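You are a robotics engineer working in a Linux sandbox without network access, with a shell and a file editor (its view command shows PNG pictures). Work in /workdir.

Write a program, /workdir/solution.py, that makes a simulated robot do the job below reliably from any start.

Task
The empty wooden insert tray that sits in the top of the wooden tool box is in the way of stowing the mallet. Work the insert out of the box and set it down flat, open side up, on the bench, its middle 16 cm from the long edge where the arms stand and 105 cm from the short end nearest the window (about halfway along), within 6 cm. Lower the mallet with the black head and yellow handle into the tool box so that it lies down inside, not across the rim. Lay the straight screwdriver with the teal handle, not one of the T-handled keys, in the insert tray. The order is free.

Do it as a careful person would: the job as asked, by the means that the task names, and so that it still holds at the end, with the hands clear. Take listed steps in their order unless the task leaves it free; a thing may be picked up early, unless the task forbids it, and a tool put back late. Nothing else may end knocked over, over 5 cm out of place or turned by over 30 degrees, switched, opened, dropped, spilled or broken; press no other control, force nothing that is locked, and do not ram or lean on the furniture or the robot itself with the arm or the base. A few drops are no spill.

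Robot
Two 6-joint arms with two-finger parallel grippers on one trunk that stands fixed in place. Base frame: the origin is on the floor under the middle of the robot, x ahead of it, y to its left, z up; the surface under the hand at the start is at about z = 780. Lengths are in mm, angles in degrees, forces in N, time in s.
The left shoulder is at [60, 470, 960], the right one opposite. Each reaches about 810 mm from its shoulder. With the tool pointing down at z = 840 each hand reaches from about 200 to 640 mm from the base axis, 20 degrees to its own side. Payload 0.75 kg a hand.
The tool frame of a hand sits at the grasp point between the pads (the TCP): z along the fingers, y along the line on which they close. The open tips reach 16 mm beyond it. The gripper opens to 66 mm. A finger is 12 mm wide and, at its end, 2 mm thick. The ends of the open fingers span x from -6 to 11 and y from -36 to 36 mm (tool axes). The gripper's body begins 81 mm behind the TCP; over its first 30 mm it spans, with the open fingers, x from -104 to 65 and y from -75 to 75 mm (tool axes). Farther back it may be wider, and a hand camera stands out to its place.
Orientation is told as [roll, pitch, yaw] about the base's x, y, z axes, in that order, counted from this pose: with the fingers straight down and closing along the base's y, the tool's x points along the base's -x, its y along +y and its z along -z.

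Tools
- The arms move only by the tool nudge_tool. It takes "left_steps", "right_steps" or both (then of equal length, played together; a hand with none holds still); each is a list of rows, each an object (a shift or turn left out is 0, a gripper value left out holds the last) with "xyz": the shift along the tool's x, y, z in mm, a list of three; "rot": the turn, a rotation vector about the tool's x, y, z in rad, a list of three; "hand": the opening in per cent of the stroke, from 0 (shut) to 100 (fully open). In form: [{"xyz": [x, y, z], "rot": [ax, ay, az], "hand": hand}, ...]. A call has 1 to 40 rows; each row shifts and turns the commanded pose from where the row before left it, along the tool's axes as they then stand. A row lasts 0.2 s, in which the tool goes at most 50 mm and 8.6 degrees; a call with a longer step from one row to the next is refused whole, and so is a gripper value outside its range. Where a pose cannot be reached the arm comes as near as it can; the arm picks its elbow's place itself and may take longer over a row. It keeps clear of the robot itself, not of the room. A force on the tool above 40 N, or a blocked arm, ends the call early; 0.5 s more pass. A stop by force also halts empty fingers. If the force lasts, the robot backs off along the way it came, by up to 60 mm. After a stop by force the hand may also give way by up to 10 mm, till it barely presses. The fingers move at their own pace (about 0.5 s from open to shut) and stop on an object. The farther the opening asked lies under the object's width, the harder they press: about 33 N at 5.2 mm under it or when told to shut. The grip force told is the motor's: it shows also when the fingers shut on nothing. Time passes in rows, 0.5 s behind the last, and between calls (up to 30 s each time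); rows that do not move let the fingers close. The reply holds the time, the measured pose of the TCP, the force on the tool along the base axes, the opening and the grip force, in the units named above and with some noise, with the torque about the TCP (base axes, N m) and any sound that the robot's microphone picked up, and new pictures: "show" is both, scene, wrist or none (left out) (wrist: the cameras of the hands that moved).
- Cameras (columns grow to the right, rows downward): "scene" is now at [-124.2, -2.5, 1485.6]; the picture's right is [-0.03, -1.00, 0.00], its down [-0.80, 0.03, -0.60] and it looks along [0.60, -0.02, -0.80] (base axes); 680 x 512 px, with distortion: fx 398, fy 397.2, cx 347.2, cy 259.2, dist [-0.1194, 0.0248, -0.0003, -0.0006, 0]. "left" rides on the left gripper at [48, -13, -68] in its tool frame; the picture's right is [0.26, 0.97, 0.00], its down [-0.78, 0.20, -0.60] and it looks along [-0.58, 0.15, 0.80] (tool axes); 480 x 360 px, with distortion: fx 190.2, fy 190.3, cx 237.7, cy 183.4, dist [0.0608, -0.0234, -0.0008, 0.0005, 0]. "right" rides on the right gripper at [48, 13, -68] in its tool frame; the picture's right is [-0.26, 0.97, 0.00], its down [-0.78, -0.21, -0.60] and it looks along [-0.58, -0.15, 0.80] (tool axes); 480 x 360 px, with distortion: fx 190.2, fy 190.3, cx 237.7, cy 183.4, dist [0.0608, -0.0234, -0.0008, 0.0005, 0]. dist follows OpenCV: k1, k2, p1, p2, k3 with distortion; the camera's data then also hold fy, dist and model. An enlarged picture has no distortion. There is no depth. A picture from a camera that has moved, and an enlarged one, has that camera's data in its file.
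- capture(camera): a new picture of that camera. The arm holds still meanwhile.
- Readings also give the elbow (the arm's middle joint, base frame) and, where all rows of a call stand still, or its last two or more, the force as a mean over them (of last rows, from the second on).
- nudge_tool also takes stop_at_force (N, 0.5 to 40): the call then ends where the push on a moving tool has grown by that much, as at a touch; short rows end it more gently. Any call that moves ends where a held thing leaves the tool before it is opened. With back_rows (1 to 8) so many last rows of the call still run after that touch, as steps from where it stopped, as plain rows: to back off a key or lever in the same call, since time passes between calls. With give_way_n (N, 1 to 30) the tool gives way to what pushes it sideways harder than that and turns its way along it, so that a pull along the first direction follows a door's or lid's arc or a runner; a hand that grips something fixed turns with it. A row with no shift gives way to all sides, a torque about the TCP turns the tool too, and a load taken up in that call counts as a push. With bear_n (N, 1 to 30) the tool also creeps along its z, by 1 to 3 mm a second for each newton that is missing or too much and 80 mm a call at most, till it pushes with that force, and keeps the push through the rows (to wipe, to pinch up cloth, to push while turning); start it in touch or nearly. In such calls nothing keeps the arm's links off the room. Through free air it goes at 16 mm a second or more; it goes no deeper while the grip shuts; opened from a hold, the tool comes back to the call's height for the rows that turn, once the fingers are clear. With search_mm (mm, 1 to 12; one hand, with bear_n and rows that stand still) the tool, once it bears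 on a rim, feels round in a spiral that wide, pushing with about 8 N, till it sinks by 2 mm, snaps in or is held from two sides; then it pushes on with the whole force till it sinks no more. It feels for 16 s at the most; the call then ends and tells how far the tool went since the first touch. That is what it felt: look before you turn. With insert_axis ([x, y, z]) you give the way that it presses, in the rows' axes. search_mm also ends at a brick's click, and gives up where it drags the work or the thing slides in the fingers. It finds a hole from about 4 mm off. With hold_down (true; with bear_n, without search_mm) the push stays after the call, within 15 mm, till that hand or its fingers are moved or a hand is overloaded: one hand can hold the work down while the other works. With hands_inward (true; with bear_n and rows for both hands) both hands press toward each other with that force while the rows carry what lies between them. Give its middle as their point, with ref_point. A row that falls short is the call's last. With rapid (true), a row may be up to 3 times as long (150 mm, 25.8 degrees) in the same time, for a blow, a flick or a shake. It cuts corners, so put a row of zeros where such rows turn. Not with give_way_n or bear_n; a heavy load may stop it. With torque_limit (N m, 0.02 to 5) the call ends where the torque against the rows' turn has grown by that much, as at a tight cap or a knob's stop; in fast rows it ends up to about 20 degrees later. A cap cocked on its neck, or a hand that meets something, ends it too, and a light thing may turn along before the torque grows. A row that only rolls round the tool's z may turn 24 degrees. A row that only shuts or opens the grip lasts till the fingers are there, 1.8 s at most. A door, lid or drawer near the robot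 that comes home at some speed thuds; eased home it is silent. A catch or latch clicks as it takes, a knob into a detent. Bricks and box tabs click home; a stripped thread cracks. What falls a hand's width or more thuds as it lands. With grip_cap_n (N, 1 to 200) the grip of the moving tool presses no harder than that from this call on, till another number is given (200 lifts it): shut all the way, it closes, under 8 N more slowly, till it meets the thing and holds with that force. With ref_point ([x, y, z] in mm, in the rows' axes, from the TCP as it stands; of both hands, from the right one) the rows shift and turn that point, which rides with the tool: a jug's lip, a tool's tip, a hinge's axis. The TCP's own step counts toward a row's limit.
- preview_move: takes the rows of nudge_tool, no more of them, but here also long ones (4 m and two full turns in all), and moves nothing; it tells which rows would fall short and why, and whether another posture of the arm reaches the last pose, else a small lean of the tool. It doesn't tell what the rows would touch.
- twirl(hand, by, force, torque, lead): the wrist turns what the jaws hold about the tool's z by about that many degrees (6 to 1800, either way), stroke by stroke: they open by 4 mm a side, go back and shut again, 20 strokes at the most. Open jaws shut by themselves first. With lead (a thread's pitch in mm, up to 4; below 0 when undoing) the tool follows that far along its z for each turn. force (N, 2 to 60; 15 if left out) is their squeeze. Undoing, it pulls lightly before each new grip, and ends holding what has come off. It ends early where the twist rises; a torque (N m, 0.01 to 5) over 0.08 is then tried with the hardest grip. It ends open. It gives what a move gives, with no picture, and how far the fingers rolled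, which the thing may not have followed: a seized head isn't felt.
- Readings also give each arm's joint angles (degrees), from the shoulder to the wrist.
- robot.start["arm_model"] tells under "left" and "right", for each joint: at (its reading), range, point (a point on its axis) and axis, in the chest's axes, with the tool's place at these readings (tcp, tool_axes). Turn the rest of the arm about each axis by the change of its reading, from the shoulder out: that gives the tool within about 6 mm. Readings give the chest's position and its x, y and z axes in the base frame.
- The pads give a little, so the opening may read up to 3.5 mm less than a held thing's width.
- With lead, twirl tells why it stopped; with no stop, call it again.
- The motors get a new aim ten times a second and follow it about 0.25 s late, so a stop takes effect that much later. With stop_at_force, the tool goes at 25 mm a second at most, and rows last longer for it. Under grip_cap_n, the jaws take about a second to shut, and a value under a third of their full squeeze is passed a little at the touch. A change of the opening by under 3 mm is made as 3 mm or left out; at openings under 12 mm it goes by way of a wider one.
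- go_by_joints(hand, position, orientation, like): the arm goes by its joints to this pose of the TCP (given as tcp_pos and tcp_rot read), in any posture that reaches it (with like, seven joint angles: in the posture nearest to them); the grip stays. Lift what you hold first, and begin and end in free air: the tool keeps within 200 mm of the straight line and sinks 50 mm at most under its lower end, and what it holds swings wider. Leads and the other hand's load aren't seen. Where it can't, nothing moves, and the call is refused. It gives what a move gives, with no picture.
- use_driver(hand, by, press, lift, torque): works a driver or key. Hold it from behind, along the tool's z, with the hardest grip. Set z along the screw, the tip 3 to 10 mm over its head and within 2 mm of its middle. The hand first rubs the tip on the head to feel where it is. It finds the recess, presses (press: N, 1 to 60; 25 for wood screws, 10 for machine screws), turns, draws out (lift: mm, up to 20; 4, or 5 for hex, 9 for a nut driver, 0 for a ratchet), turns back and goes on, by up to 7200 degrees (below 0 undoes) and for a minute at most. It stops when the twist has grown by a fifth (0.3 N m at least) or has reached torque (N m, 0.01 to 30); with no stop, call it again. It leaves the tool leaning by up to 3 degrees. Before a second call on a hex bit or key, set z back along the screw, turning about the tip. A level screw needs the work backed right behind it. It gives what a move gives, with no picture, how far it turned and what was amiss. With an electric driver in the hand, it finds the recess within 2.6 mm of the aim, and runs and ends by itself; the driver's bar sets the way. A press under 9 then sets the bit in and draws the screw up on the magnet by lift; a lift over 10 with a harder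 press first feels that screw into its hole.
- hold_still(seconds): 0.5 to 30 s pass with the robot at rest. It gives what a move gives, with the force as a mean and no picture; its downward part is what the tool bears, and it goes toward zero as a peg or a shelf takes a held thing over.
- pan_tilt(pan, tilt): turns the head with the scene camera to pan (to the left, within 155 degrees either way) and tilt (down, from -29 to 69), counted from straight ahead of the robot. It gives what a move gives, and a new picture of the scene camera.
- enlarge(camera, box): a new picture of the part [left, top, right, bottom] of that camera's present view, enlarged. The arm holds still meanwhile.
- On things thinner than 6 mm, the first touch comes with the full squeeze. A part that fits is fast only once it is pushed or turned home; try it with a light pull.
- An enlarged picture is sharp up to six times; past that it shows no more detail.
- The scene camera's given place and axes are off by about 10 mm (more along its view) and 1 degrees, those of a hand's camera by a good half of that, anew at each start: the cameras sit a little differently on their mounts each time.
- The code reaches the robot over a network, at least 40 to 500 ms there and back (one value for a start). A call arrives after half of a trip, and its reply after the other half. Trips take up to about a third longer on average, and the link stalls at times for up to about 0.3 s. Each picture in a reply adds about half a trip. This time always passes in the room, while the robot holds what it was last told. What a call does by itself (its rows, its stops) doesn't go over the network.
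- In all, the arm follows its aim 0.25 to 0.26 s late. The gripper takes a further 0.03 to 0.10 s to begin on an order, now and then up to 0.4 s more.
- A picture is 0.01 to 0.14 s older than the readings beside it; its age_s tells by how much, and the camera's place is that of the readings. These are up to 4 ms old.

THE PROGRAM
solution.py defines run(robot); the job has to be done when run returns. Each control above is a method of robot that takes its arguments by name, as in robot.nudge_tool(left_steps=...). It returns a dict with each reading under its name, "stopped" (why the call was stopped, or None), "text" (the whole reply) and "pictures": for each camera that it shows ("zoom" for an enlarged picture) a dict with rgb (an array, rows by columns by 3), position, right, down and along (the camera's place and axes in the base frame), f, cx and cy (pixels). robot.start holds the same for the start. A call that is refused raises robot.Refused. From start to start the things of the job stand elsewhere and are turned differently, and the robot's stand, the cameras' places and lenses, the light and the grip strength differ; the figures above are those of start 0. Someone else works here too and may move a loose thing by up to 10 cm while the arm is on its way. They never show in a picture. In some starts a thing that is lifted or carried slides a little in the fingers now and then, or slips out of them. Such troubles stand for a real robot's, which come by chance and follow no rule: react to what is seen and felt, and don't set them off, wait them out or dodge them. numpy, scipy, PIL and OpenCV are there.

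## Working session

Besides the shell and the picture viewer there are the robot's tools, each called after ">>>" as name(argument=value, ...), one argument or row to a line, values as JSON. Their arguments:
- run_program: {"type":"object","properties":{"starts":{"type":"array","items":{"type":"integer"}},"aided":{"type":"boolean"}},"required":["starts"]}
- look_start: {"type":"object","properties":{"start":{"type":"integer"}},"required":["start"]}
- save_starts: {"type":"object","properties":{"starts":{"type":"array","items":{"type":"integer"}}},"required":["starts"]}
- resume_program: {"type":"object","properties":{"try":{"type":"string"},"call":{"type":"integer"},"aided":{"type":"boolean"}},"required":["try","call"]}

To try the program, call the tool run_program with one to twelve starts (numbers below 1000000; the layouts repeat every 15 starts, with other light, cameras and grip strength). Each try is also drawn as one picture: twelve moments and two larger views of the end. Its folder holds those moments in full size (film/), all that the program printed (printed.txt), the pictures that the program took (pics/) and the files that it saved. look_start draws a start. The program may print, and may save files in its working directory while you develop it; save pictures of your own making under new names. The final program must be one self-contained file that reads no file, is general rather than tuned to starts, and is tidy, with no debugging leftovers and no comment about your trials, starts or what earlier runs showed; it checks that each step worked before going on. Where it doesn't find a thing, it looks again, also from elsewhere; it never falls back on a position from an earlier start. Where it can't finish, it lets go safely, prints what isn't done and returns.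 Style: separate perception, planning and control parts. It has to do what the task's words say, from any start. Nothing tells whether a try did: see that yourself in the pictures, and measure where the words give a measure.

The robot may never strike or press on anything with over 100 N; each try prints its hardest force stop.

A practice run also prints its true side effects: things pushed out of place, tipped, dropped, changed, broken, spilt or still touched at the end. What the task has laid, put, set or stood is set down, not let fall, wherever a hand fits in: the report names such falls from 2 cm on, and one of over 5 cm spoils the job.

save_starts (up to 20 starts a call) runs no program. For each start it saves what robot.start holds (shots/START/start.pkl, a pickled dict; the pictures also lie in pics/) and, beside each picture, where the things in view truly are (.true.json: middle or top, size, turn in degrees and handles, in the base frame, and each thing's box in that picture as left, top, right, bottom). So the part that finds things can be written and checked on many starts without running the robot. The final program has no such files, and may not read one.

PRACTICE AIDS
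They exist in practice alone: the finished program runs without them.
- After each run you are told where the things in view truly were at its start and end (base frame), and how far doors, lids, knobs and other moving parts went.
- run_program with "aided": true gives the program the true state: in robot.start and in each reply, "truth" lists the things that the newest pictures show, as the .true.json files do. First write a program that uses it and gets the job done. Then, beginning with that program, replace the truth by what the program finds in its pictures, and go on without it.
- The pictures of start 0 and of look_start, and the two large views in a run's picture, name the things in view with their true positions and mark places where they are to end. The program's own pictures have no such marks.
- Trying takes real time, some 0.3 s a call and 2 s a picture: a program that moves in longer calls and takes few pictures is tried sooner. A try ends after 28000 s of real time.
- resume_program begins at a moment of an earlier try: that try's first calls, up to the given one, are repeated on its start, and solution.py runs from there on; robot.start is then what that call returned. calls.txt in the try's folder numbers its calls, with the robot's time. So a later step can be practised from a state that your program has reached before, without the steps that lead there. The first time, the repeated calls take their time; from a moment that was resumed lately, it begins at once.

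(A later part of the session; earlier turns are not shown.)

```bash
cd /workdir && sed -n '/mallet_picks/,/locate screwdriver/p' runs/015_start50/dbg.txt | grep -v "hand r\|^Going\|held" | cut -c1-170 | head -40
```

```text
[60] pick r mallet_picks 0.16 [ 646. -402.4 804.1] x168 t23>168
[63] move2 r [ 617.3 -396.3 873.2] x168 t23>168 off [ 0.3 -1. -3.7] 0.7 lead [ 7.3 0.3 22.1] F [-2. -0. -7.] w 65.6
[64] locate mallet True [ 768.4 -418.6 809. ] 167.4 ERRmid [ 7.2 -4.1 -6.8] -0.6 truetilt 0
[64] pick r mallet_picks 0.67 [ 691.5 -401.4 803.1] x167 t33>167
[65] move1 r [ 651.7 -392.4 866. ] x167 t33>167 off [ 1.1 -2.4 -0.4] 0.5 lead [2.3 2.3 1.3] F [-14. -5. 4.] w 65.6
[66] locate mallet True [ 766.6 -419.2 809. ] 167.7 ERRmid [ 5.3 -5.3 -6.8] -0.3 truetilt 0
[69] move1 r [ 670.5 -398.2 833.3] x168 t33>168 off [2.7 0.7 0.7] 0.5 lead [ 1.1 -2.9 1.9] F [-21. -3. 2.] w 61.6
[71] feel 2.6 r [ 689.7 -402.3 803.1] x168 t33>168 off [-0.4 -0.3 2.9] 0.1 lead [ 4. -2.8 -0.9] F [-21. -3. 4.] w 61.6
[72] jaws 0 -> 22.6
[74] STOP row 2 (right hand): passed its limit at 40 N (the readings are from after the
[75] STOP row 2 (right hand): passed its limit at 40 N (the readings are from after the
[77] STOP row 2 (right hand): passed its limit at 40 N (the readings are from after the
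[80] STOP row 1 (right hand): passed its limit at 40 N (the readings are from after the
[82] move1 r [ 689.7 -402.3 843.1] x168 t33>168 off [ 1.2 -0.2 -7.7] 0.6 lead [ 8.2 1.2 40.6] F [ 4. -0. -17.] w 22.6
[84] STOP row 3 (right hand): passed its limit at 40 N (the readings are from after the
[86] STOP row 4 (right hand): passed its limit at 40 N (the readings are from after the
[88] STOP row 5 (right hand): passed its limit at 40 N (the readings are from after the
[91] move3 r [ 333.5 48.8 1013.9] x-76 t53>-97 off [0.4 2.6 1.9] 0.6 lead [ 4.8 5.5 13.9] F [ -8. -10. -6.] w 22.6
[94] move1 r [ 336.1 38.3 1012.3] x-76 t51>-97 off [-2. -2.4 0.3] 0.5 lead [ 6.4 3.2 36.5] F [ 6. 10. -12.] w 22.6
[98] feel -0.8 r [336.1 38.3 860.4] x-75 t54>-96 off [ 0.6 0.4 -0.8] 0.4 lead [ 0.1 6.8 10.8] F [ 3. 2. -4.] w 22.6
[99] move1 r [336.1 38.3 860.4] x-75 t54>-96 off [-2.3 -1.2 -4.1] 0.8 lead [ 2.1 7.6 22.8] F [ 10. 10. -12.] w 22.6
[101] STOP row 4 (right hand): changed l
[104] STOP row 6 (right hand): changed l
[106] feel 15.9 r [336.1 38.3 815.4] x-75 t54>-96 off [ 2.6 3.4 16.1] 2.0 lead [ -2.7 -0.3 -26.4] F [10. 12. 7.] w 21.4
[108] move1 r [ 336.1 38.3 1012.3] x-76 t51>-97 off [-5.3 5.6 -5.1] 0.2 lead [10. 5.3 17.7] F [ 0. 0. -10.] w 45.4
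[109] locate mallet False [330.7 112.6 819. ] -90.0 ERRmid [ -6.2 0.3 -13.8] -4.0 truetilt 3
[110] move1 r [ 300. -520. 1149.9] x180 t0>-180 off [ 1.2 1. 10.9] 1.9 lead [10.7 2.9 -7.8] F [ -9. 3. -12.] w 45.4
[111] locate tray True [332.3 320.5 780. ] -0.3 ERR [-4.7 -2.5 0. ] -0.3 truetilt 0
[111] locate mallet True [333.6 112.1 819. ] -88.5 ERRmid [ -0.1 -0.2 -13.8] -2.5 truetilt 3
[114] locate screwdriver True [538.2 333. 789. ] -114.8 ERR [-8.7 -5.5 0. ] 0.2 truetilt 0
```

```bash
cd /workdir && wc -l src/*.py && cat src/00_head.py src/10_geometry.py src/20_things.py src/25_robot_shape.py
```

```text
    18 src/00_head.py
   187 src/10_geometry.py
   104 src/20_things.py
   110 src/25_robot_shape.py
   240 src/30_camera.py
   101 src/32_cases.py
   170 src/34_tools.py
   241 src/36_observer.py
   138 src/50_kinematics.py
   243 src/60_grasps.py
   137 src/70_control.py
   368 src/80_job.py
  2057 total
"""Clears the insert tray out of the tool box, stows the mallet in the box and lays the screwdriver in the tray.

The file goes from models of the things and the robot over perception, planning and control to the job itself.
Lengths are in mm and angles in degrees; poses are in the base frame unless told otherwise.
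"""

import contextlib
import copy
import itertools
from dataclasses import dataclass, replace
from functools import cached_property

import cv2
import numpy as np
from scipy.sparse.csgraph import dijkstra
from scipy.spatial.transform import Rotation


# ----------------------------------------------------------------------------
# Geometry
# ----------------------------------------------------------------------------

UP = np.array([0.0, 0.0, 1.0])
TOOL_DOWN = np.diag([-1.0, 1.0, -1.0])


def unit(v):
    v = np.asarray(v, float)
    return v / np.linalg.norm(v, axis=-1, keepdims=True)


def turn(axis, degrees):
    """Rotation matrix about an axis."""
    return Rotation.from_rotvec(unit(axis) * np.radians(degrees)).as_matrix()


def heading(v):
    """Direction of a vector seen from above, in degrees."""
    return float(np.degrees(np.arctan2(v[1], v[0])))


def direction(degrees):
    return np.array([np.cos(np.radians(degrees)), np.sin(np.radians(degrees)), 0.0])


def wrap(degrees, period=360.0):
    return (degrees + period / 2) % period - period / 2


class Pose:
    """A rigid placement: position p and rotation matrix R."""

    def __init__(self, p=(0, 0, 0), R=None):
        self.p = np.array(p, float)
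        self.R = np.eye(3) if R is None else np.array(R, float)

    @staticmethod
    def flat(x, y, z, yaw):
        return Pose((x, y, z), turn(UP, yaw))

    @staticmethod
    def small(six):
        """From a shift in mm and a rotation vector in degrees."""
        return Pose(six[:3], Rotation.from_rotvec(np.radians(six[3:6])).as_matrix())

    def __matmul__(self, other):
        return Pose(self.R @ other.p + self.p, self.R @ other.R)

    def __repr__(self):
        rpy = Rotation.from_matrix(self.R).as_euler("xyz", degrees=True)
        return f"{np.round(self.p, 1).tolist()} {np.round(rpy, 1).tolist()}"

    def six(self):
        return np.r_[self.p, Rotation.from_matrix(self.R).as_rotvec(degrees=True)]

    def inverse(self):
        return Pose(-self.R.T @ self.p, self.R.T)

    def apply(self, points):
        return np.asarray(points, float) @ self.R.T + self.p

    def local(self, points):
        return (np.asarray(points, float) - self.p) @ self.R

    def shifted(self, shift):
        return Pose(self.p + shift, self.R)

    def led(self, step):
        """Shifted and turned about its own origin, along the outer axes."""
        return Pose(self.p + step.p, step.R @ self.R)

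    def toward(self, other, share):
        spin = Rotation.from_matrix(self.R.T @ other.R).as_rotvec()
        return Pose(self.p + share * (other.p - self.p), self.R @ Rotation.from_rotvec(share * spin).as_matrix())

    def gap(self, other):
        """Distance in mm and angle in degrees to another pose."""
        cosine = np.clip((np.trace(self.R.T @ other.R) - 1) / 2, -1, 1)
        return float(np.linalg.norm(other.p - self.p)), float(np.degrees(np.arccos(cosine)))

    @property
    def yaw(self):
        return heading(self.R[:, 0])

    @property
    def tilt(self):
        return float(np.degrees(np.arccos(np.clip(self.R[2, 2], -1, 1))))


class Block:
    """A cuboid between two corners given in a frame."""

    def __init__(self, low, high, frame=None):
        self.low, self.high = np.minimum(low, high).astype(float), np.maximum(low, high).astype(float)
        self.frame = frame or Pose()

    def placed(self, pose):
        return Block(self.low, self.high, pose @ self.frame)

    def grown(self, margin):
        return Block(self.low - margin, self.high + margin, self.frame)

    def distance(self, points):
        """Signed distance of points from the surface."""
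        q = self.frame.local(points)
        d = np.maximum(self.low - q, q - self.high)
        return np.linalg.norm(np.maximum(d, 0), axis=-1) + np.minimum(d.max(axis=-1), 0)

    def entry(self, eye, rays):
        """How many times its length each ray from the eye goes before it meets the block."""
        origin, rays = self.frame.local(eye), rays @ self.frame.R
        rays = np.where(np.abs(rays) < 1e-9, 1e-9, rays)
        a, b = (self.low - origin) / rays, (self.high - origin) / rays
        near, far = np.minimum(a, b), np.maximum(a, b)
        enter = np.maximum(np.maximum(near[..., 0], near[..., 1]), near[..., 2])
        leave = np.minimum(np.minimum(far[..., 0], far[..., 1]), far[..., 2])
        return np.where((enter < leave) & (leave > 0), enter, np.inf)

    def skin(self, step):
        """Points spread over the surface."""
        axes = [np.linspace(a, b, int(np.ceil((b - a) / step)) + 1) for a, b in zip(self.low, self.high)]
        grid = np.stack(np.meshgrid(*axes, indexing="ij"), -1).reshape(-1, 3)
        outer = (np.isclose(grid, self.low) | np.isclose(grid, self.high)).any(axis=1)
        return self.frame.apply(grid[outer])


class Turned:
    """A convex turned part: (station, radius) pairs along the x axis of a frame, flattened in z by oval."""

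    def __init__(self, profile, frame=None, oval=1.0):
        self.frame, self.oval = frame or Pose(), oval
        self.stations, self.radii = np.array(profile, float).T
        x = np.union1d(self.stations, np.arange(self.stations[0], self.stations[-1], 12.0))[:, None, None]
        angles = np.linspace(0, 2 * np.pi, 48, endpoint=False)
        circle = np.c_[0 * angles, np.cos(angles), oval * np.sin(angles)]
        self.mesh = self.frame.apply(np.interp(x, self.stations, self.radii) * circle + x * (1, 0, 0)).reshape(-1, 3)

    def hides(self, eye, points):
        q = self.frame.local(points - np.arange(1.5, 130, 4.0)[:, None, None] * unit(points - eye))
        radii = np.interp(q[..., 0], self.stations, self.radii, 0, 0)
        return (np.hypot(q[..., 1], q[..., 2] / self.oval) < radii - 0.8).any(axis=0)


def bar(a, b, radius):
    """A block of square section from point a to point b."""
    along = unit(b - a)
    side = unit(np.cross(UP if abs(along[2]) < 0.99 else [1.0, 0, 0], along))
    frame = Pose(a, np.column_stack([along, side, np.cross(along, side)]))
    return Block((0, -radius, -radius), (np.linalg.norm(b - a), radius, radius), frame)


def placed(blocks, pose):
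    return [block.placed(pose) for block in blocks]


def first_entry(blocks, eye, rays):
    out = np.full(rays.shape[:-1], np.inf)
    for block in blocks:
        out = np.minimum(out, block.entry(eye, rays))
    return out


def outline(half_x, half_y, z):
    """The four sides of a level rectangle, as pairs of points."""
    c = [(half_x, half_y, z), (-half_x, half_y, z), (-half_x, -half_y, z), (half_x, -half_y, z)]
    return [(c[i], c[(i + 1) % 4]) for i in range(4)]


def uprights(half_x, half_y, low, high):
    return [((sx * half_x, sy * half_y, low), (sx * half_x, sy * half_y, high)) for sx in (-1, 1) for sy in (-1, 1)]


def open_case(half_x, half_y, height, wall, floor):
    """Floor and four walls of an open case that stands on its frame's origin."""
    blocks = [Block((-half_x, -half_y, 0), (half_x, half_y, floor))]
    for s in (-1, 1):
        blocks.append(Block((s * half_x, -half_y, 0), (s * (half_x - wall), half_y, height)))
        blocks.append(Block((-half_x, s * half_y, 0), (half_x, s * (half_y - wall), height)))
    return blocks


def skin(blocks, step):
    return np.concatenate([block.skin(step) for block in blocks])


# ----------------------------------------------------------------------------
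# What the things look like (mm, each in its own frame)
# ----------------------------------------------------------------------------

# Bench: origin at the corner of its top from which the task measures, x across it, y along it.
BENCH_Z = 780.0
BENCH_SIZE, BENCH_SLAB = (1200.0, 2100.0), 42.0
BENCH_BLOCKS = [Block((0, 0, -BENCH_SLAB), (*BENCH_SIZE, 0))]
BENCH_SIDES = [((x, 0, z), (x, BENCH_SIZE[1], z)) for x, z in ((0, 0), (0, -BENCH_SLAB), (BENCH_SIZE[0], 0))]
BENCH_ENDS = [((0, y, 0), (BENCH_SIZE[0], y, 0)) for y in (0, BENCH_SIZE[1])]
GOAL_FROM_EDGE, GOAL_FROM_END, GOAL_TOLERANCE = 160.0, 1050.0, 60.0

BOX_HALF, BOX_HEIGHT, BOX_WALL, BOX_FLOOR = (125.0, 200.0), 178.0, 11.0, 10.0
BOX_INNER = (BOX_HALF[0] - BOX_WALL, BOX_HALF[1] - BOX_WALL)
LEDGE_TOP, LEDGE_SIZE = 148.0, 10.0
BOX_BLOCKS = open_case(*BOX_HALF, BOX_HEIGHT, BOX_WALL, BOX_FLOOR) + [
    Block((s * BOX_INNER[0], -BOX_INNER[1], LEDGE_TOP - LEDGE_SIZE), (s * (BOX_INNER[0] - LEDGE_SIZE), BOX_INNER[1], LEDGE_TOP))
    for s in (-1, 1)]
BOX_INSIDE_EDGES = outline(*BOX_INNER, BOX_FLOOR) + [
    ((s * x, -BOX_INNER[1], z), (s * x, BOX_INNER[1], z)) for s in (-1, 1)
    for x, z in ((BOX_INNER[0], LEDGE_TOP), (BOX_INNER[0] - LEDGE_SIZE, LEDGE_TOP - LEDGE_SIZE))]
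BOX_EDGES = (outline(*BOX_HALF, BOX_HEIGHT) + outline(*BOX_INNER, BOX_HEIGHT) + outline(*BOX_HALF, 0.0)
             + uprights(*BOX_HALF, 0.0, BOX_HEIGHT) + BOX_INSIDE_EDGES)

TRAY_HALF, TRAY_HEIGHT, TRAY_WALL = (112.0, 98.0), 28.0, 6.0
TRAY_INNER = (TRAY_HALF[0] - TRAY_WALL, TRAY_HALF[1] - TRAY_WALL)
TRAY_BLOCKS = open_case(*TRAY_HALF, TRAY_HEIGHT, TRAY_WALL, TRAY_WALL)
TRAY_EDGES = (outline(*TRAY_HALF, TRAY_HEIGHT) + outline(*TRAY_INNER, TRAY_HEIGHT)
              + outline(*TRAY_INNER, TRAY_WALL) + outline(*TRAY_HALF, 0.0))

# Mallet: origin in the middle of the head, x along the handle. Handle parts are (from, to, radius).
HEAD_RADIUS, HEAD_HALF = 29.0, 50.0
SHAFT, GRIP, CAP = (29.0, 184.0, 11.5), (184.0, 265.0, 15.5), (265.0, 290.0, 13.5)
MALLET_DROOP, SHAFT_OVAL = 3.0, 0.88
HEAD_PROFILE = [(-HEAD_HALF, 24), (-47, 27), (-31, 28.1), (-15, 28.8), (0, HEAD_RADIUS)]
MALLET_PARTS = [Turned(HEAD_PROFILE + [(-x, r) for x, r in HEAD_PROFILE[-2::-1]], Pose(R=turn(UP, 90)))] + [
    Turned(profile, oval=SHAFT_OVAL) for profile in (
        [(28, SHAFT[2]), (169, SHAFT[2])], [(169, 12.3), (SHAFT[1], 12.3)], [(GRIP[0], GRIP[2]), (GRIP[1], GRIP[2])],
        [(CAP[0], CAP[2]), (CAP[1] - 6, CAP[2]), (CAP[1], 8.5)])]
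MALLET_BLOCKS = [Block((-HEAD_RADIUS, -HEAD_HALF, -12), (HEAD_RADIUS, HEAD_HALF, 12), Pose(R=turn([0, 1, 0], a)))
                 for a in (0, 45, 90, 135)] + [Block((a, -r, -r), (b, r, r)) for a, b, r in (SHAFT, GRIP, CAP)]

# Screwdriver: origin in the middle of the handle, x toward the tip.
HANDLE, BLADE = (-36.0, 36.0, 9.0), (36.0, 120.0, 2.1)
DRIVER_PARTS = [Turned([(HANDLE[0], 6.5), (-32, 8.8), (32, 8.8), (HANDLE[1], 6.5)]), Turned([(x, BLADE[2]) for x in BLADE[:2]])]
DRIVER_BLOCKS = [Block((a, -r, -r), (b, r, r)) for a, b, r in (HANDLE, BLADE)]


def lying_mallet(x, y, yaw, floor=BENCH_Z):
    return Pose((x, y, floor + HEAD_RADIUS), turn(UP, yaw) @ turn([0, 1, 0], MALLET_DROOP))


def lying_driver(x, y, yaw, floor=BENCH_Z):
    return Pose.flat(x, y, floor + HANDLE[2], yaw)


SHAPES = {"box": BOX_BLOCKS, "tray": TRAY_BLOCKS, "mallet": MALLET_BLOCKS, "screwdriver": DRIVER_BLOCKS}
TOOL_ENDS = {"mallet": [(0, -HEAD_HALF, 0), (0, HEAD_HALF, 0), (-HEAD_RADIUS, 0, 0), (CAP[1], 0, 0)],
             "screwdriver": [(HANDLE[0], 0, 0), (BLADE[1], 0, 0)]}


class Scene:
    """Where the things are, as far as known."""

    def __init__(self):
        self.poses = {}
        self.bench = None

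    def others(self, name):
        """The poses of all but that thing and what would be carried along with it."""
        along = {name, "screwdriver"} if name == "tray" and self.lies_in("screwdriver", "tray") else {name}
        return {other: pose for other, pose in self.poses.items() if other not in along}

    def blocks(self, left_out=None):
        return [block for name, pose in self.others(left_out).items() for block in placed(SHAPES[name], pose)]

    def holds(self, case, points, slack=0.0):
        """Whether all the points lie over the inside of the box or the tray."""
        inner = np.array(BOX_INNER if case == "box" else TRAY_INNER)
        return case in self.poses and bool((np.abs(self.poses[case].local(points)[..., :2]) < inner + slack).all())

    def floor_under(self, point):
        """The height of the topmost floor at a place."""
        if self.holds("tray", point):
            return self.poses["tray"].p[2] + TRAY_WALL
        return BENCH_Z + BOX_FLOOR * self.holds("box", point)

    def lies_in(self, name, case):
        """Whether a tool lies wholly inside the box or the tray, below its rim."""
        if name not in self.poses or case not in self.poses:
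            return False
        ends = self.poses[name].apply(TOOL_ENDS[name])
        heights = self.poses[case].local(ends)[:, 2]
        return self.holds(case, ends, 8.0) and 0 < heights.min() and heights.max() < (BOX_HEIGHT if case == "box" else TRAY_HEIGHT)

    @property
    def tray_seated(self):
        return "tray" in self.poses and self.holds("box", self.poses["tray"].p)

    @property
    def tray_goal(self):
        return self.bench.apply((GOAL_FROM_EDGE, GOAL_FROM_END, 0.0))


# ----------------------------------------------------------------------------
# What the robot looks like (its hand in the tool frame, its stand in the base frame)
# ----------------------------------------------------------------------------

SIDES = ("left", "right")
TIP, STROKE, PAD_MIDDLE = 17.0, 66.0, 3.0
PALM_BLOCKS = [Block((-28, -75, -116), (26, 75, -81)), Block((-104, -26, -140), (-28, 26, -84)),
               Block((42, -24, -88), (65, 24, -67)), Block((-36, -36, -215), (36, 36, -116))]
STAND_FRONT = 182.0
STAND_BLOCKS = [Block((-200, -640, 700), (STAND_FRONT, 640, 838))] + [
    Block((-30, s * 385, 838), (145, s * 555, 985)) for s in (-1, 1)]


def finger_blocks(opening):
    steps = ((TIP, 2, -4, 10, 7), (2, -14, -8, 15, 14), (-14, -32, -11, 20, 23), (-32, -81, -18, 30, 42))
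    return [Block((x0, s * opening / 2, z0), (x1, s * (opening / 2 + thick), z1))
            for s in (-1, 1) for z0, z1, x0, x1, thick in steps]


def fingertips(opening):
    return np.array([(x, s * (opening / 2 + 1), TIP) for x in (-3, 9) for s in (-1, 1)])


def finger_edges(side, opening):
    """The fingers' outline as the camera on that hand sees it."""
    near, y, end = (-1 if side == "left" else 1), opening / 2 + 1.2, 20.7
    edges = [((8.2, near * (y - 2.5), end), (13.2, near * (y + 8.7), -5)), ((8.2, -near * y, end), (14, -near * y, -5))]
    for s in (-1, 1):
        edges += [((8.2, s * y, end), (-2.8, s * y, end)), ((-2.8, s * y, end), (-10, s * y, -20))]
    return edges


def read_pose(reply, side):
    angles = Rotation.from_euler("xyz", reply[side + "_tcp_rot"], degrees=True)
    return Pose(reply[side + "_tcp_pos"], angles.as_matrix() @ TOOL_DOWN)


class ArmModel:
    """One arm's links, and how far its hand and its camera lie from where the readings put them."""

    SAG = 10.0

    def __init__(self, start, side):
        self.side = side
        model = start["arm_model"][side]
        points = np.array(model["point"]) + start["chest position"]
        self.shoulder, elbow, wrist = points[1], points[3], points[5]
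        self.upper, self.fore = np.linalg.norm(elbow - self.shoulder), np.linalg.norm(wrist - elbow)
        self.hand = np.linalg.norm(np.array(model["tcp"]) + start["chest position"] - wrist)
        self.sense = np.sign(model["axis"][0][2])
        self.limits = np.array(model["range"])[[0, 1, 3, 4, 5, 6]]
        self.crook = np.radians(model["at"][3]) - np.arccos(unit(elbow - self.shoulder) @ unit(wrist - elbow))
        self.offset, self.twist = np.zeros(3), np.eye(3)
        self.camera = read_pose(start, side).inverse() @ told_pose(start["pictures"][side])

    def tool(self, reply):
        read = read_pose(reply, self.side)
        return Pose(read.p + self.offset, read.R @ self.twist)

    def opening(self, reply):
        return reply[self.side + "_gripper_width"]

    def as_read(self, tool):
        return Pose(tool.p - self.offset, tool.R @ self.twist.T)

    def correct(self, reply, tool):
        """Takes note that the tool truly had this pose at those readings."""
        read = read_pose(reply, self.side)
        self.offset, self.twist = tool.p - read.p, read.R.T @ tool.R

    def fingers(self, reply):
        return placed(finger_blocks(self.opening(reply)), self.tool(reply))

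    def links(self, reply):
        tool, elbow = self.tool(reply), np.array(reply[self.side + "_elbow"])
        wrist = tool.apply((0, 0, -self.hand))
        return placed(PALM_BLOCKS, tool) + [bar(self.shoulder, elbow, 60), Block(elbow - 75, elbow + 75),
                                            bar(elbow, wrist, 28), bar(wrist + 0.4 * (elbow - wrist), wrist, 42)]

    def joints(self, points, turns):
        """Joint angles and elbows for read tool poses, with the elbow up, and how much reach is to spare."""
        d = points - self.hand * turns[:, :, 2] - self.shoulder
        span = np.linalg.norm(d, axis=1)
        longest = self.upper + self.fore
        s = np.clip(span, 100, longest - 0.01)
        way = np.arctan2(d[:, 1], d[:, 0])
        lean = np.arccos(d[:, 2] / span) - np.arccos((self.upper ** 2 + s ** 2 - self.fore ** 2) / (2 * self.upper * s))
        bend = np.arccos((s ** 2 - self.upper ** 2 - self.fore ** 2) / (2 * self.upper * self.fore))
        elbows = self.shoulder + self.upper * np.c_[np.sin(lean) * np.cos(way), np.sin(lean) * np.sin(way), np.cos(lean)]
        M = Rotation.from_euler("ZY", np.c_[way, lean + bend]).as_matrix().transpose(0, 2, 1) @ turns
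        angles = np.degrees(np.c_[self.sense * way, lean - self.crook, bend + self.crook,
                                  self.sense * np.unwrap(np.arctan2(M[:, 1, 2], M[:, 0, 2])),
                                  np.arccos(np.clip(M[:, 2, 2], -1, 1)),
                                  self.sense * np.unwrap(np.arctan2(M[:, 2, 1], -M[:, 2, 0]))])
        return angles, elbows, np.minimum(longest - span, np.hypot(d[:, 0], d[:, 1]) - 100)

    def posture(self, track):
        """Elbows, wrists, spare reach (mm) and spare joint travel (degrees) along a track."""
        angles, elbows, spare = self.joints(track.p - self.offset + self.SAG * UP, track.R @ self.twist.T)
        travel = np.minimum(angles - self.limits[:, 0], self.limits[:, 1] - angles).min(axis=1)
        return elbows, track.p - self.hand * track.R[:, :, 2], spare, np.minimum(travel, angles[:, 4] - 12)

    def swung(self, pose, shoulder, elbow):
        """A read tool pose with the shoulder leant and the elbow bent further by those angles."""
        axis = np.cross(UP, pose.apply((0, 0, -self.hand)) - self.shoulder)
        for pivot, angle in ((self.joints(pose.p[None], pose.R[None])[1][0], elbow), (self.shoulder, shoulder)):
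            pose = Pose(pivot, turn(axis, angle)) @ pose.shifted(-pivot)
        return pose
```

```bash
cd /workdir && cat src/50_kinematics.py src/60_grasps.py
```

```text
# ----------------------------------------------------------------------------
# Planning: reach, clearance and routes
# ----------------------------------------------------------------------------

class Track:
    """Tool poses at short steps along straight legs through the given poses."""

    def __init__(self, poses, mm=20.0, degrees=8.0):
        points, turns = [poses[0].p[None]], [poses[0].R[None]]
        for a, b in zip(poses, poses[1:]):
            spin = Rotation.from_matrix(a.R.T @ b.R).as_rotvec()
            count = int(np.ceil(max(np.linalg.norm(b.p - a.p) / mm, np.degrees(np.linalg.norm(spin)) / degrees, 1e-6)))
            shares = np.arange(1, count + 1)[:, None] / count
            points.append(a.p + shares * (b.p - a.p))
            turns.append(a.R @ Rotation.from_rotvec(shares * spin).as_matrix())
        self.p, self.R = np.concatenate(points), np.concatenate(turns)

    def poses(self):
        return [Pose(p, R) for p, R in zip(self.p, self.R)]

    def carry(self, points):
        return points @ self.R.transpose(0, 2, 1) + self.p[:, None]


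class Room:
    """Tells how much room an arm has along a track: 1 is ample, 0 is touching or out of reach.

    Walls are kept clear of by everything. Fingers and load may touch the close blocks, and the rest
    of the arm may come nearer to these than to walls.
    """

    AMPLE_GAP, AMPLE_REACH, AMPLE_TRAVEL = 25.0, 75.0, 10.0
    PALM = skin(PALM_BLOCKS, 22)
    FOREARM_SHARES = np.linspace(0, 1, 11)[:, None]
    FOREARM_RADII = np.array([40, 40, 40, 40, 38, 26, 26, 26, 50, 55, 55])

    def __init__(self, model, walls, close=(), opening=STROKE, load=None):
        self.model, self.walls, self.close = model, list(walls), list(close)
        self.soft = skin(finger_blocks(opening), 25)
        if load is not None:
            self.soft = np.concatenate([self.soft, load])

    def reach(self, track):
        _, _, spare, travel = self.model.posture(track)
        return np.minimum(spare / self.AMPLE_REACH, travel / self.AMPLE_TRAVEL)

    def gap(self, track):
        elbows, wrists, _, _ = self.model.posture(track)
        forearm = wrists[:, None] + self.FOREARM_SHARES * (elbows - wrists)[:, None]
        palm = track.carry(self.PALM)
        hand = np.concatenate([palm, track.carry(self.soft)], axis=1)
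        return np.min([self.nearest(self.walls, hand), 2 * self.nearest(self.close, palm),
                       self.nearest(self.walls + self.close, forearm, self.FOREARM_RADII)], axis=0)

    @staticmethod
    def nearest(blocks, points, radii=0.0):
        gap = np.full(len(points), 100.0)
        middle = points.mean(axis=1)
        extent = np.linalg.norm(points - middle[:, None], axis=2).max(axis=1) + np.max(radii)
        for block in blocks:
            near = block.distance(middle) - extent < np.minimum(gap, 50)
            if near.any():
                gap[near] = np.minimum(gap[near], (block.distance(points[near]) - radii).min(axis=1))
        return gap

    def ease(self, poses, wanted=-np.inf):
        """The least room on the way through the poses; an upper bound of it once it falls below wanted."""
        track = Track(poses)
        reach = min(1.0, self.reach(track).min())
        return reach if reach <= max(wanted, 0) else reach * min(1.0, self.gap(track).min() / self.AMPLE_GAP)


def leaning_tool(position, yaw, pitch=0.0, roll=0.0):
    """A tool pose with its x toward yaw; pitch leans the wrist that way, roll leans it sideways."""
    return Pose(position, turn(UP, yaw + 180) @ turn([1, 0, 0], roll) @ turn([0, 1, 0], -pitch) @ TOOL_DOWN)


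def backed(tool, distance):
    return tool.shifted(-distance * tool.R[:, 2])


def plan_route(room, start, goal, clearance, count):
    """Poses from start to goal that keep clear and stay high, turning the tool mainly about the vertical."""
    rng = np.random.default_rng(1)
    ends = Track([start, goal], 1e4, 360.0)
    end_gaps, least_reach = room.gap(ends) - 3, min(0.4, room.reach(ends).min() - 0.05)

    def cost(a, b):
        track = Track([a, b], 30.0, 12.0)
        reach = room.reach(track)
        if reach.min() < least_reach:
            return np.inf
        gap = room.gap(track)
        least_gap = (end_gaps + 0.2 * np.linalg.norm(track.p[:, None] - ends.p, axis=2)).min(axis=1)
        if (gap < np.minimum(least_gap, clearance)).any():
            return np.inf
        unease = (np.maximum(0, 1 - gap / 45) ** 2 * 12 + np.maximum(0, 1 - reach) ** 2 * 4
                  + np.clip((BENCH_Z + 200 - track.p[:, 2]) / 200, 0, 1) * 3)
        return length(a, b) * (1 + unease.mean())

    def length(a, b):
        distance, angle = a.gap(b)
        return np.hypot(distance, 1.5 * angle) + 15

    if cost(start, goal) < (8.0 if start.gap(goal)[0] < 160 else 1.15) * length(start, goal):
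        return [start, goal]
    nodes = [start, goal]
    for _ in range(count * 12):
        base = nodes[rng.integers(2)]
        inward = (room.model.shoulder - base.p) * [1, 1, 0]
        if rng.random() < 0.4:
            position, spin = base.p + inward * rng.uniform(0, 0.3) + UP * rng.uniform(10, 200), rng.normal(0, 10)
        else:
            position = start.p + rng.random() * (goal.p - start.p) + inward * rng.uniform(0, 0.35) + rng.normal(0, 50, 3)
            position[2], spin = rng.uniform(BENCH_Z + 100, BENCH_Z + 340), rng.uniform(-180, 180)
        node = Pose(position, turn(UP, spin) @ base.R)
        if room.ease([node], 0.45) > 0.45:
            nodes.append(node)
            if len(nodes) == count:
                break
    costs = np.array([[length(a, b) for b in nodes] for a in nodes])
    known = np.zeros(costs.shape, bool)
    for _ in range(1500):
        total, before = dijkstra(costs, indices=0, return_predecessors=True)
        if not np.isfinite(total[1]):
            return None
        path = [1]
        while path[0] != 0:
            path.insert(0, before[path[0]])
        unknown = [(i, j) for i, j in zip(path, path[1:]) if not known[i, j]]
        if not unknown:
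            return [nodes[i] for i in path]
        for i, j in unknown:
            costs[i, j] = costs[j, i] = cost(nodes[i], nodes[j])
            known[i, j] = known[j, i] = True
    return None


# ----------------------------------------------------------------------------
# Planning: how to take each thing and where to put it
# ----------------------------------------------------------------------------

LEAST_EASE = 0.2
FINGER_ROOM = 62.0
MALLET_GRIPS = (54.0, 62.0)
BENCH_BLOCK = Block((-2000, -2000, BENCH_Z - 100), (2000, 2000, BENCH_Z))


@dataclass
class Pick:
    """A grip: the jaws come in opened so far from that distance, shut at tool and then carry the thing by shift.

    The thing then has the pose held in the tool frame.
    """
    tool: Pose
    held: Pose
    opening: float
    distance: float
    shift: np.ndarray
    cost: float

    @property
    def ready(self):
        return backed(self.tool, self.distance)

    @property
    def carried(self):
        return self.tool.shifted(self.shift)


@dataclass
class Place:
    """Poses of the thing: above its place, and at rest."""
    above: Pose
    rest: Pose
    cost: float


def pinching(point, yaw, pitch, roll, opening, floor):
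    """A leaning tool with its lowest fingertip on the floor and the middle of its pads on either side of the point."""
    tool = leaning_tool(point, yaw, pitch, roll)
    tool = tool.shifted(UP * (floor - tool.apply(fingertips(opening))[:, 2].min()))
    pinch = tool.apply((PAD_MIDDLE, 0, 0))
    pinch += tool.R[:, 2] * (pinch[2] - point[2]) / -tool.R[2, 2]
    return tool.shifted((point - pinch) * [1, 1, 0])


def tray_picks(scene, offsets=(0,)):
    """Pinches on a wall, so far from its middle, with the tool leaning along that wall."""
    tray = scene.poses["tray"]
    rise = max(45.0, BENCH_Z + BOX_HEIGHT + 28 - tray.p[2]) if scene.tray_seated else 45.0
    for side, offset, flip, pitch in itertools.product(range(4), offsets, (0, 180), range(-35, 36, 5)):
        middle = direction(90 * side) * (TRAY_HALF[side % 2] - TRAY_WALL / 2) + direction(90 * side + 90) * offset
        tool = pinching(middle + (TRAY_WALL + TRAY_HEIGHT) / 2 * UP, 90 * side + 90 + flip, pitch, 0, 0, TRAY_WALL)
        cost = 0.004 * abs(pitch) + 0.002 * abs(offset) + 0.03 * (side % 2 == 0) + 0.05 * (tray.R @ tool.R[:, 0] @ (1, 0, 0) > 0.5)
        yield Pick(tray @ tool, tool.inverse(), 40.0, 55.0, rise * UP, cost)


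def tray_slide(scene):
    """How far the seated tray must slide along the ledges to leave finger room at the end that faces its goal."""
    box = scene.poses["box"]
    toward = np.sign(box.local(scene.tray_goal)[1])
    room = BOX_INNER[1] - TRAY_HALF[1] - toward * box.local(scene.poses["tray"].p)[1]
    return -toward * max(FINGER_ROOM - room, 0.0) * box.R[:, 1]


def tray_pulls(scene):
    for pick in tray_picks(scene, (0, -25, 25, -45, 45, -60, 60)):
        yield replace(pick, shift=tray_slide(scene))


def tray_places(scene, held):
    """Near the goal, and leaving the fingers room beside a screwdriver that lies close."""
    goal, yaw = scene.tray_goal, scene.bench.yaw
    offsets = [(x, y) for x in (-24, -12, 0, 12, 24) for y in (-24, -12, 0, 12, 24) if np.hypot(x, y) < 36]
    for (x, y), quarter in itertools.product(offsets, range(4)):
        rest = Pose(goal + scene.bench.R @ (x, y, 0), turn(UP, yaw + 90 * quarter))
        cost = (np.hypot(x, y) / 60) ** 2 + 0.1 * abs(wrap(rest.yaw - scene.poses["tray"].yaw)) / 90
        if "screwdriver" in scene.poses and not scene.lies_in("screwdriver", "tray"):
            cost += 0.01 * max(0.0, 60 - TRAY_BLOCKS[0].placed(rest).distance(scene.poses["screwdriver"].p))
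        yield Place(rest.shifted(60 * UP), rest, cost)


def mallet_picks(scene, rolls=(0,)):
    """Pinches on the shaft near the mallet's balance point."""
    mallet = scene.poses["mallet"]
    floor = mallet.p[2] - HEAD_RADIUS
    for along, flip, pitch, roll in itertools.product(MALLET_GRIPS, (0, 180), range(-35, 36, 5), rolls):
        opening = 46.0 if roll else 62.0
        tool = pinching(mallet.apply((along, 0, 0)), mallet.yaw + flip, pitch, roll, opening, floor)
        cost = 0.004 * abs(pitch) + 0.015 * abs(along - MALLET_GRIPS[0]) + 0.004 * abs(roll)
        yield Pick(tool, tool.inverse() @ mallet, opening, 75.0, 40.0 * UP, cost)


def far_mallet_picks(scene):
    """Grips that lean sideways too: they reach farther, but don't fit into the box."""
    return mallet_picks(scene, (0, -15, 15, -25, 25, -35, 35))


def mallet_places(scene, held):
    """Lengthwise in the box; where the reach is short the head dips in first."""
    box = scene.poses["box"]
    middle = (CAP[1] - HEAD_RADIUS) / 2
    for end, shift, across, dip, skew in itertools.product((90, -90), (0, 8, -8), (0, -10), (0, 10, 20, 30), (0, -6, 6)):
        head = direction(end) * shift + (across, 0, 0) - direction(end + skew) * middle
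        rest = box @ lying_mallet(head[0], head[1], end + skew, BOX_FLOOR)
        above = Pose(rest.p, rest.R @ turn([0, 1, 0], -dip - MALLET_DROOP))
        above.p[2] = box.p[2] + BOX_HEIGHT + HEAD_RADIUS + 25
        yield Place(above, rest, 0.004 * (abs(shift) + abs(across) + dip + 2 * abs(skew)))


def mallet_rests(scene, held):
    """Places on the bench along the end of the box that is nearest the mallet, for taking it anew."""
    box, mallet = scene.poses["box"], scene.poses["mallet"]
    side = np.sign(box.local(mallet.p)[1])
    for x, y, yaw in itertools.product((60, 100, 140), (125, 145), (0, 180)):
        head = box.apply((x, side * (BOX_HALF[1] + y), 0)) - direction(box.yaw + yaw) * 60
        rest = lying_mallet(head[0], head[1], box.yaw + yaw)
        yield Place(rest.shifted(45 * UP), rest, 0.002 * (abs(x - 100) + y + abs(wrap(rest.yaw - mallet.yaw))))


def driver_picks(scene):
    """Pinches on the handle; jaws that come in askew turn the screwdriver as they shut."""
    driver = scene.poses["screwdriver"]
    floor = driver.p[2] - HANDLE[2]
    for along, flip, pitch, roll, skew in itertools.product(
            (6, -18, 22), (0, 180), range(-40, 41, 10), (0, -10, 10, -18, 18), (0, -15, 15, -30, 30)):
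        point = driver.apply((along, 0, 0))
        opening = 46.0 if roll == 0 else 36.0
        tool = pinching(point, driver.yaw + flip + skew, pitch, roll, opening, floor)
        turned = Pose(point - direction(driver.yaw + skew) * along, turn(UP, driver.yaw + skew))
        cost = 0.003 * abs(pitch) + 0.0009 * roll ** 2 + 0.00025 * skew ** 2 + 0.004 * abs(along - 6)
        yield Pick(tool, tool.inverse() @ turned, opening, 60.0, 40.0 * UP, cost)


def driver_places(scene, held):
    tray = scene.poses["tray"]
    middle = (BLADE[1] + HANDLE[0]) / 2
    for yaw, shift in itertools.product(range(0, 360, 15), (0, 15, -15)):
        origin = direction(yaw) * (shift - middle)
        rest = tray @ lying_driver(origin[0], origin[1], yaw, TRAY_WALL)
        yield Place(rest.shifted(50 * UP), rest, 0.003 * abs(shift) + 0.001 * abs(wrap(yaw - 45, 90)))


class Planner:
    """Chooses grips, places, viewpoints and routes for one arm."""

    def __init__(self, model, scene):
        self.model, self.scene = model, scene

    def surroundings(self, name, at):
        """Splits what surrounds a thing at a place into walls, and surfaces that it may rest on."""
        walls, close = list(STAND_BLOCKS), [BENCH_BLOCK]
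        for other, pose in self.scene.others(name).items():
            blocks = placed(SHAPES[other], pose)
            if other in ("box", "tray") and self.scene.holds(other, at.p):
                close.append(blocks.pop(0))
            walls += blocks
        return walls, close

    @staticmethod
    def load(name, held):
        return held.apply(skin(SHAPES[name], 25))

    def pick_ease(self, name, pick, wanted):
        walls, close = self.surroundings(name, self.scene.poses[name])
        close += placed(SHAPES[name], self.scene.poses[name])
        return Room(self.model, walls, close, pick.opening).ease([pick.ready, pick.tool, pick.carried], wanted)

    def winding(self, start, goal):
        """The cost of the wrist's roll between two tool poses, which has to go the long way round its end stop."""
        first, last = (self.model.joints(tool.p[None], tool.R[None])[0][0, -1] for tool in (start, goal))
        return 0.002 * max(0.0, abs(last - first) - 130)

    def best_place(self, name, held, places, start, limit=np.inf, per_mm=0.0):
        """The place with the lowest price for a tool that starts at that pose, and that price; lack of room counts toward it."""
        best, load, grip = None, self.load(name, held), held.inverse()
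        rooms = {}
        for place in sorted(places(self.scene, held), key=lambda place: place.cost):
            cost = place.cost + per_mm * sum(start.gap(place.above @ grip))
            cost += self.winding(start, place.above @ grip) if cost < limit else 0.0
            if cost >= limit:
                continue
            key = tuple(self.scene.holds(case, place.rest.p) for case in ("box", "tray"))
            if key not in rooms:
                rooms[key] = Room(self.model, *self.surroundings(name, place.rest), 40.0, load)
            wanted = max(LEAST_EASE, 1 + cost - limit)
            ease = rooms[key].ease([place.above @ grip, place.rest @ grip], wanted)
            if ease > wanted:
                best, limit = place, cost + 1 - ease
        return best, limit

    def best_pick(self, name, picks, places=None, near=None):
        """The grip that best serves both taking the thing and putting it in one of the places, and its price."""
        options = []
        reach_only = Room(self.model, [])
        for pick in picks(self.scene):
            reach = min(1.0, reach_only.reach(Track([pick.ready, pick.tool, pick.carried], 100.0)).min())
            cost = pick.cost + (0.0 if near is None else 0.002 * sum(near.gap(pick.ready)))
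            if reach > LEAST_EASE:
                options.append((cost + 1 - reach, cost, pick))
        best, limit, tried = None, np.inf, 0
        for bound, cost, pick in sorted(options, key=lambda option: option[0]):
            if bound >= limit or tried > (15 if best else 60):
                break
            ease = self.pick_ease(name, pick, max(LEAST_EASE, 1 + cost - limit))
            price = cost + 1 - ease
            if ease <= LEAST_EASE or price >= limit:
                continue
            tried += 1
            place, extra = self.best_place(name, pick.held, places, pick.carried, limit - price) if places else (True, 0.0)
            if place:
                best, limit = pick, price + extra
        return best, limit

    def route(self, start, goal, opening, name=None, held=None):
        """A way between two tool poses; name and held tell what is carried."""
        walls = STAND_BLOCKS + [BENCH_BLOCK] + self.scene.blocks(name)
        room = Room(self.model, walls, (), opening, held and self.load(name, held))
        return plan_route(room, start, goal, 18.0, 90) or plan_route(room, start, goal, 8.0, 150)

    def viewpoint(self, view, points):
        """The tool pose from which the hand's camera, which took that view, sees the points best, and its worth."""
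        room, blocks = Room(self.model, STAND_BLOCKS + self.scene.blocks()), self.scene.blocks()
        camera = copy.copy(view)
        camera.screens = placed(finger_blocks(STROKE), self.model.camera.inverse())
        best, most = None, 0.0
        for way, reach, height, spin, pitch in itertools.product(
                range(-60, 61, 15), (300, 400, 480, 550), (200, 280), (-60, 0, 60, 140, -140), (0, 20)):
            position = self.model.shoulder * [1, 1, 0] + direction(way) * reach + (BENCH_Z + height) * UP
            tool = leaning_tool(position, way + 180, pitch) @ Pose.flat(0, 0, 0, spin)
            if room.reach(Track([tool]))[0] < 0.6:
                continue
            camera.pose = tool @ self.model.camera
            closeness = np.minimum(1, 300 / np.linalg.norm(points - camera.pose.p, axis=1)) ** 2
            worth = (closeness * camera.shows(points, blocks, 15)).sum() * (1 - 0.001 * abs(spin))
            if worth > most and room.gap(Track([tool]))[0] > 50:
                best, most = tool, worth
        return best, most
```

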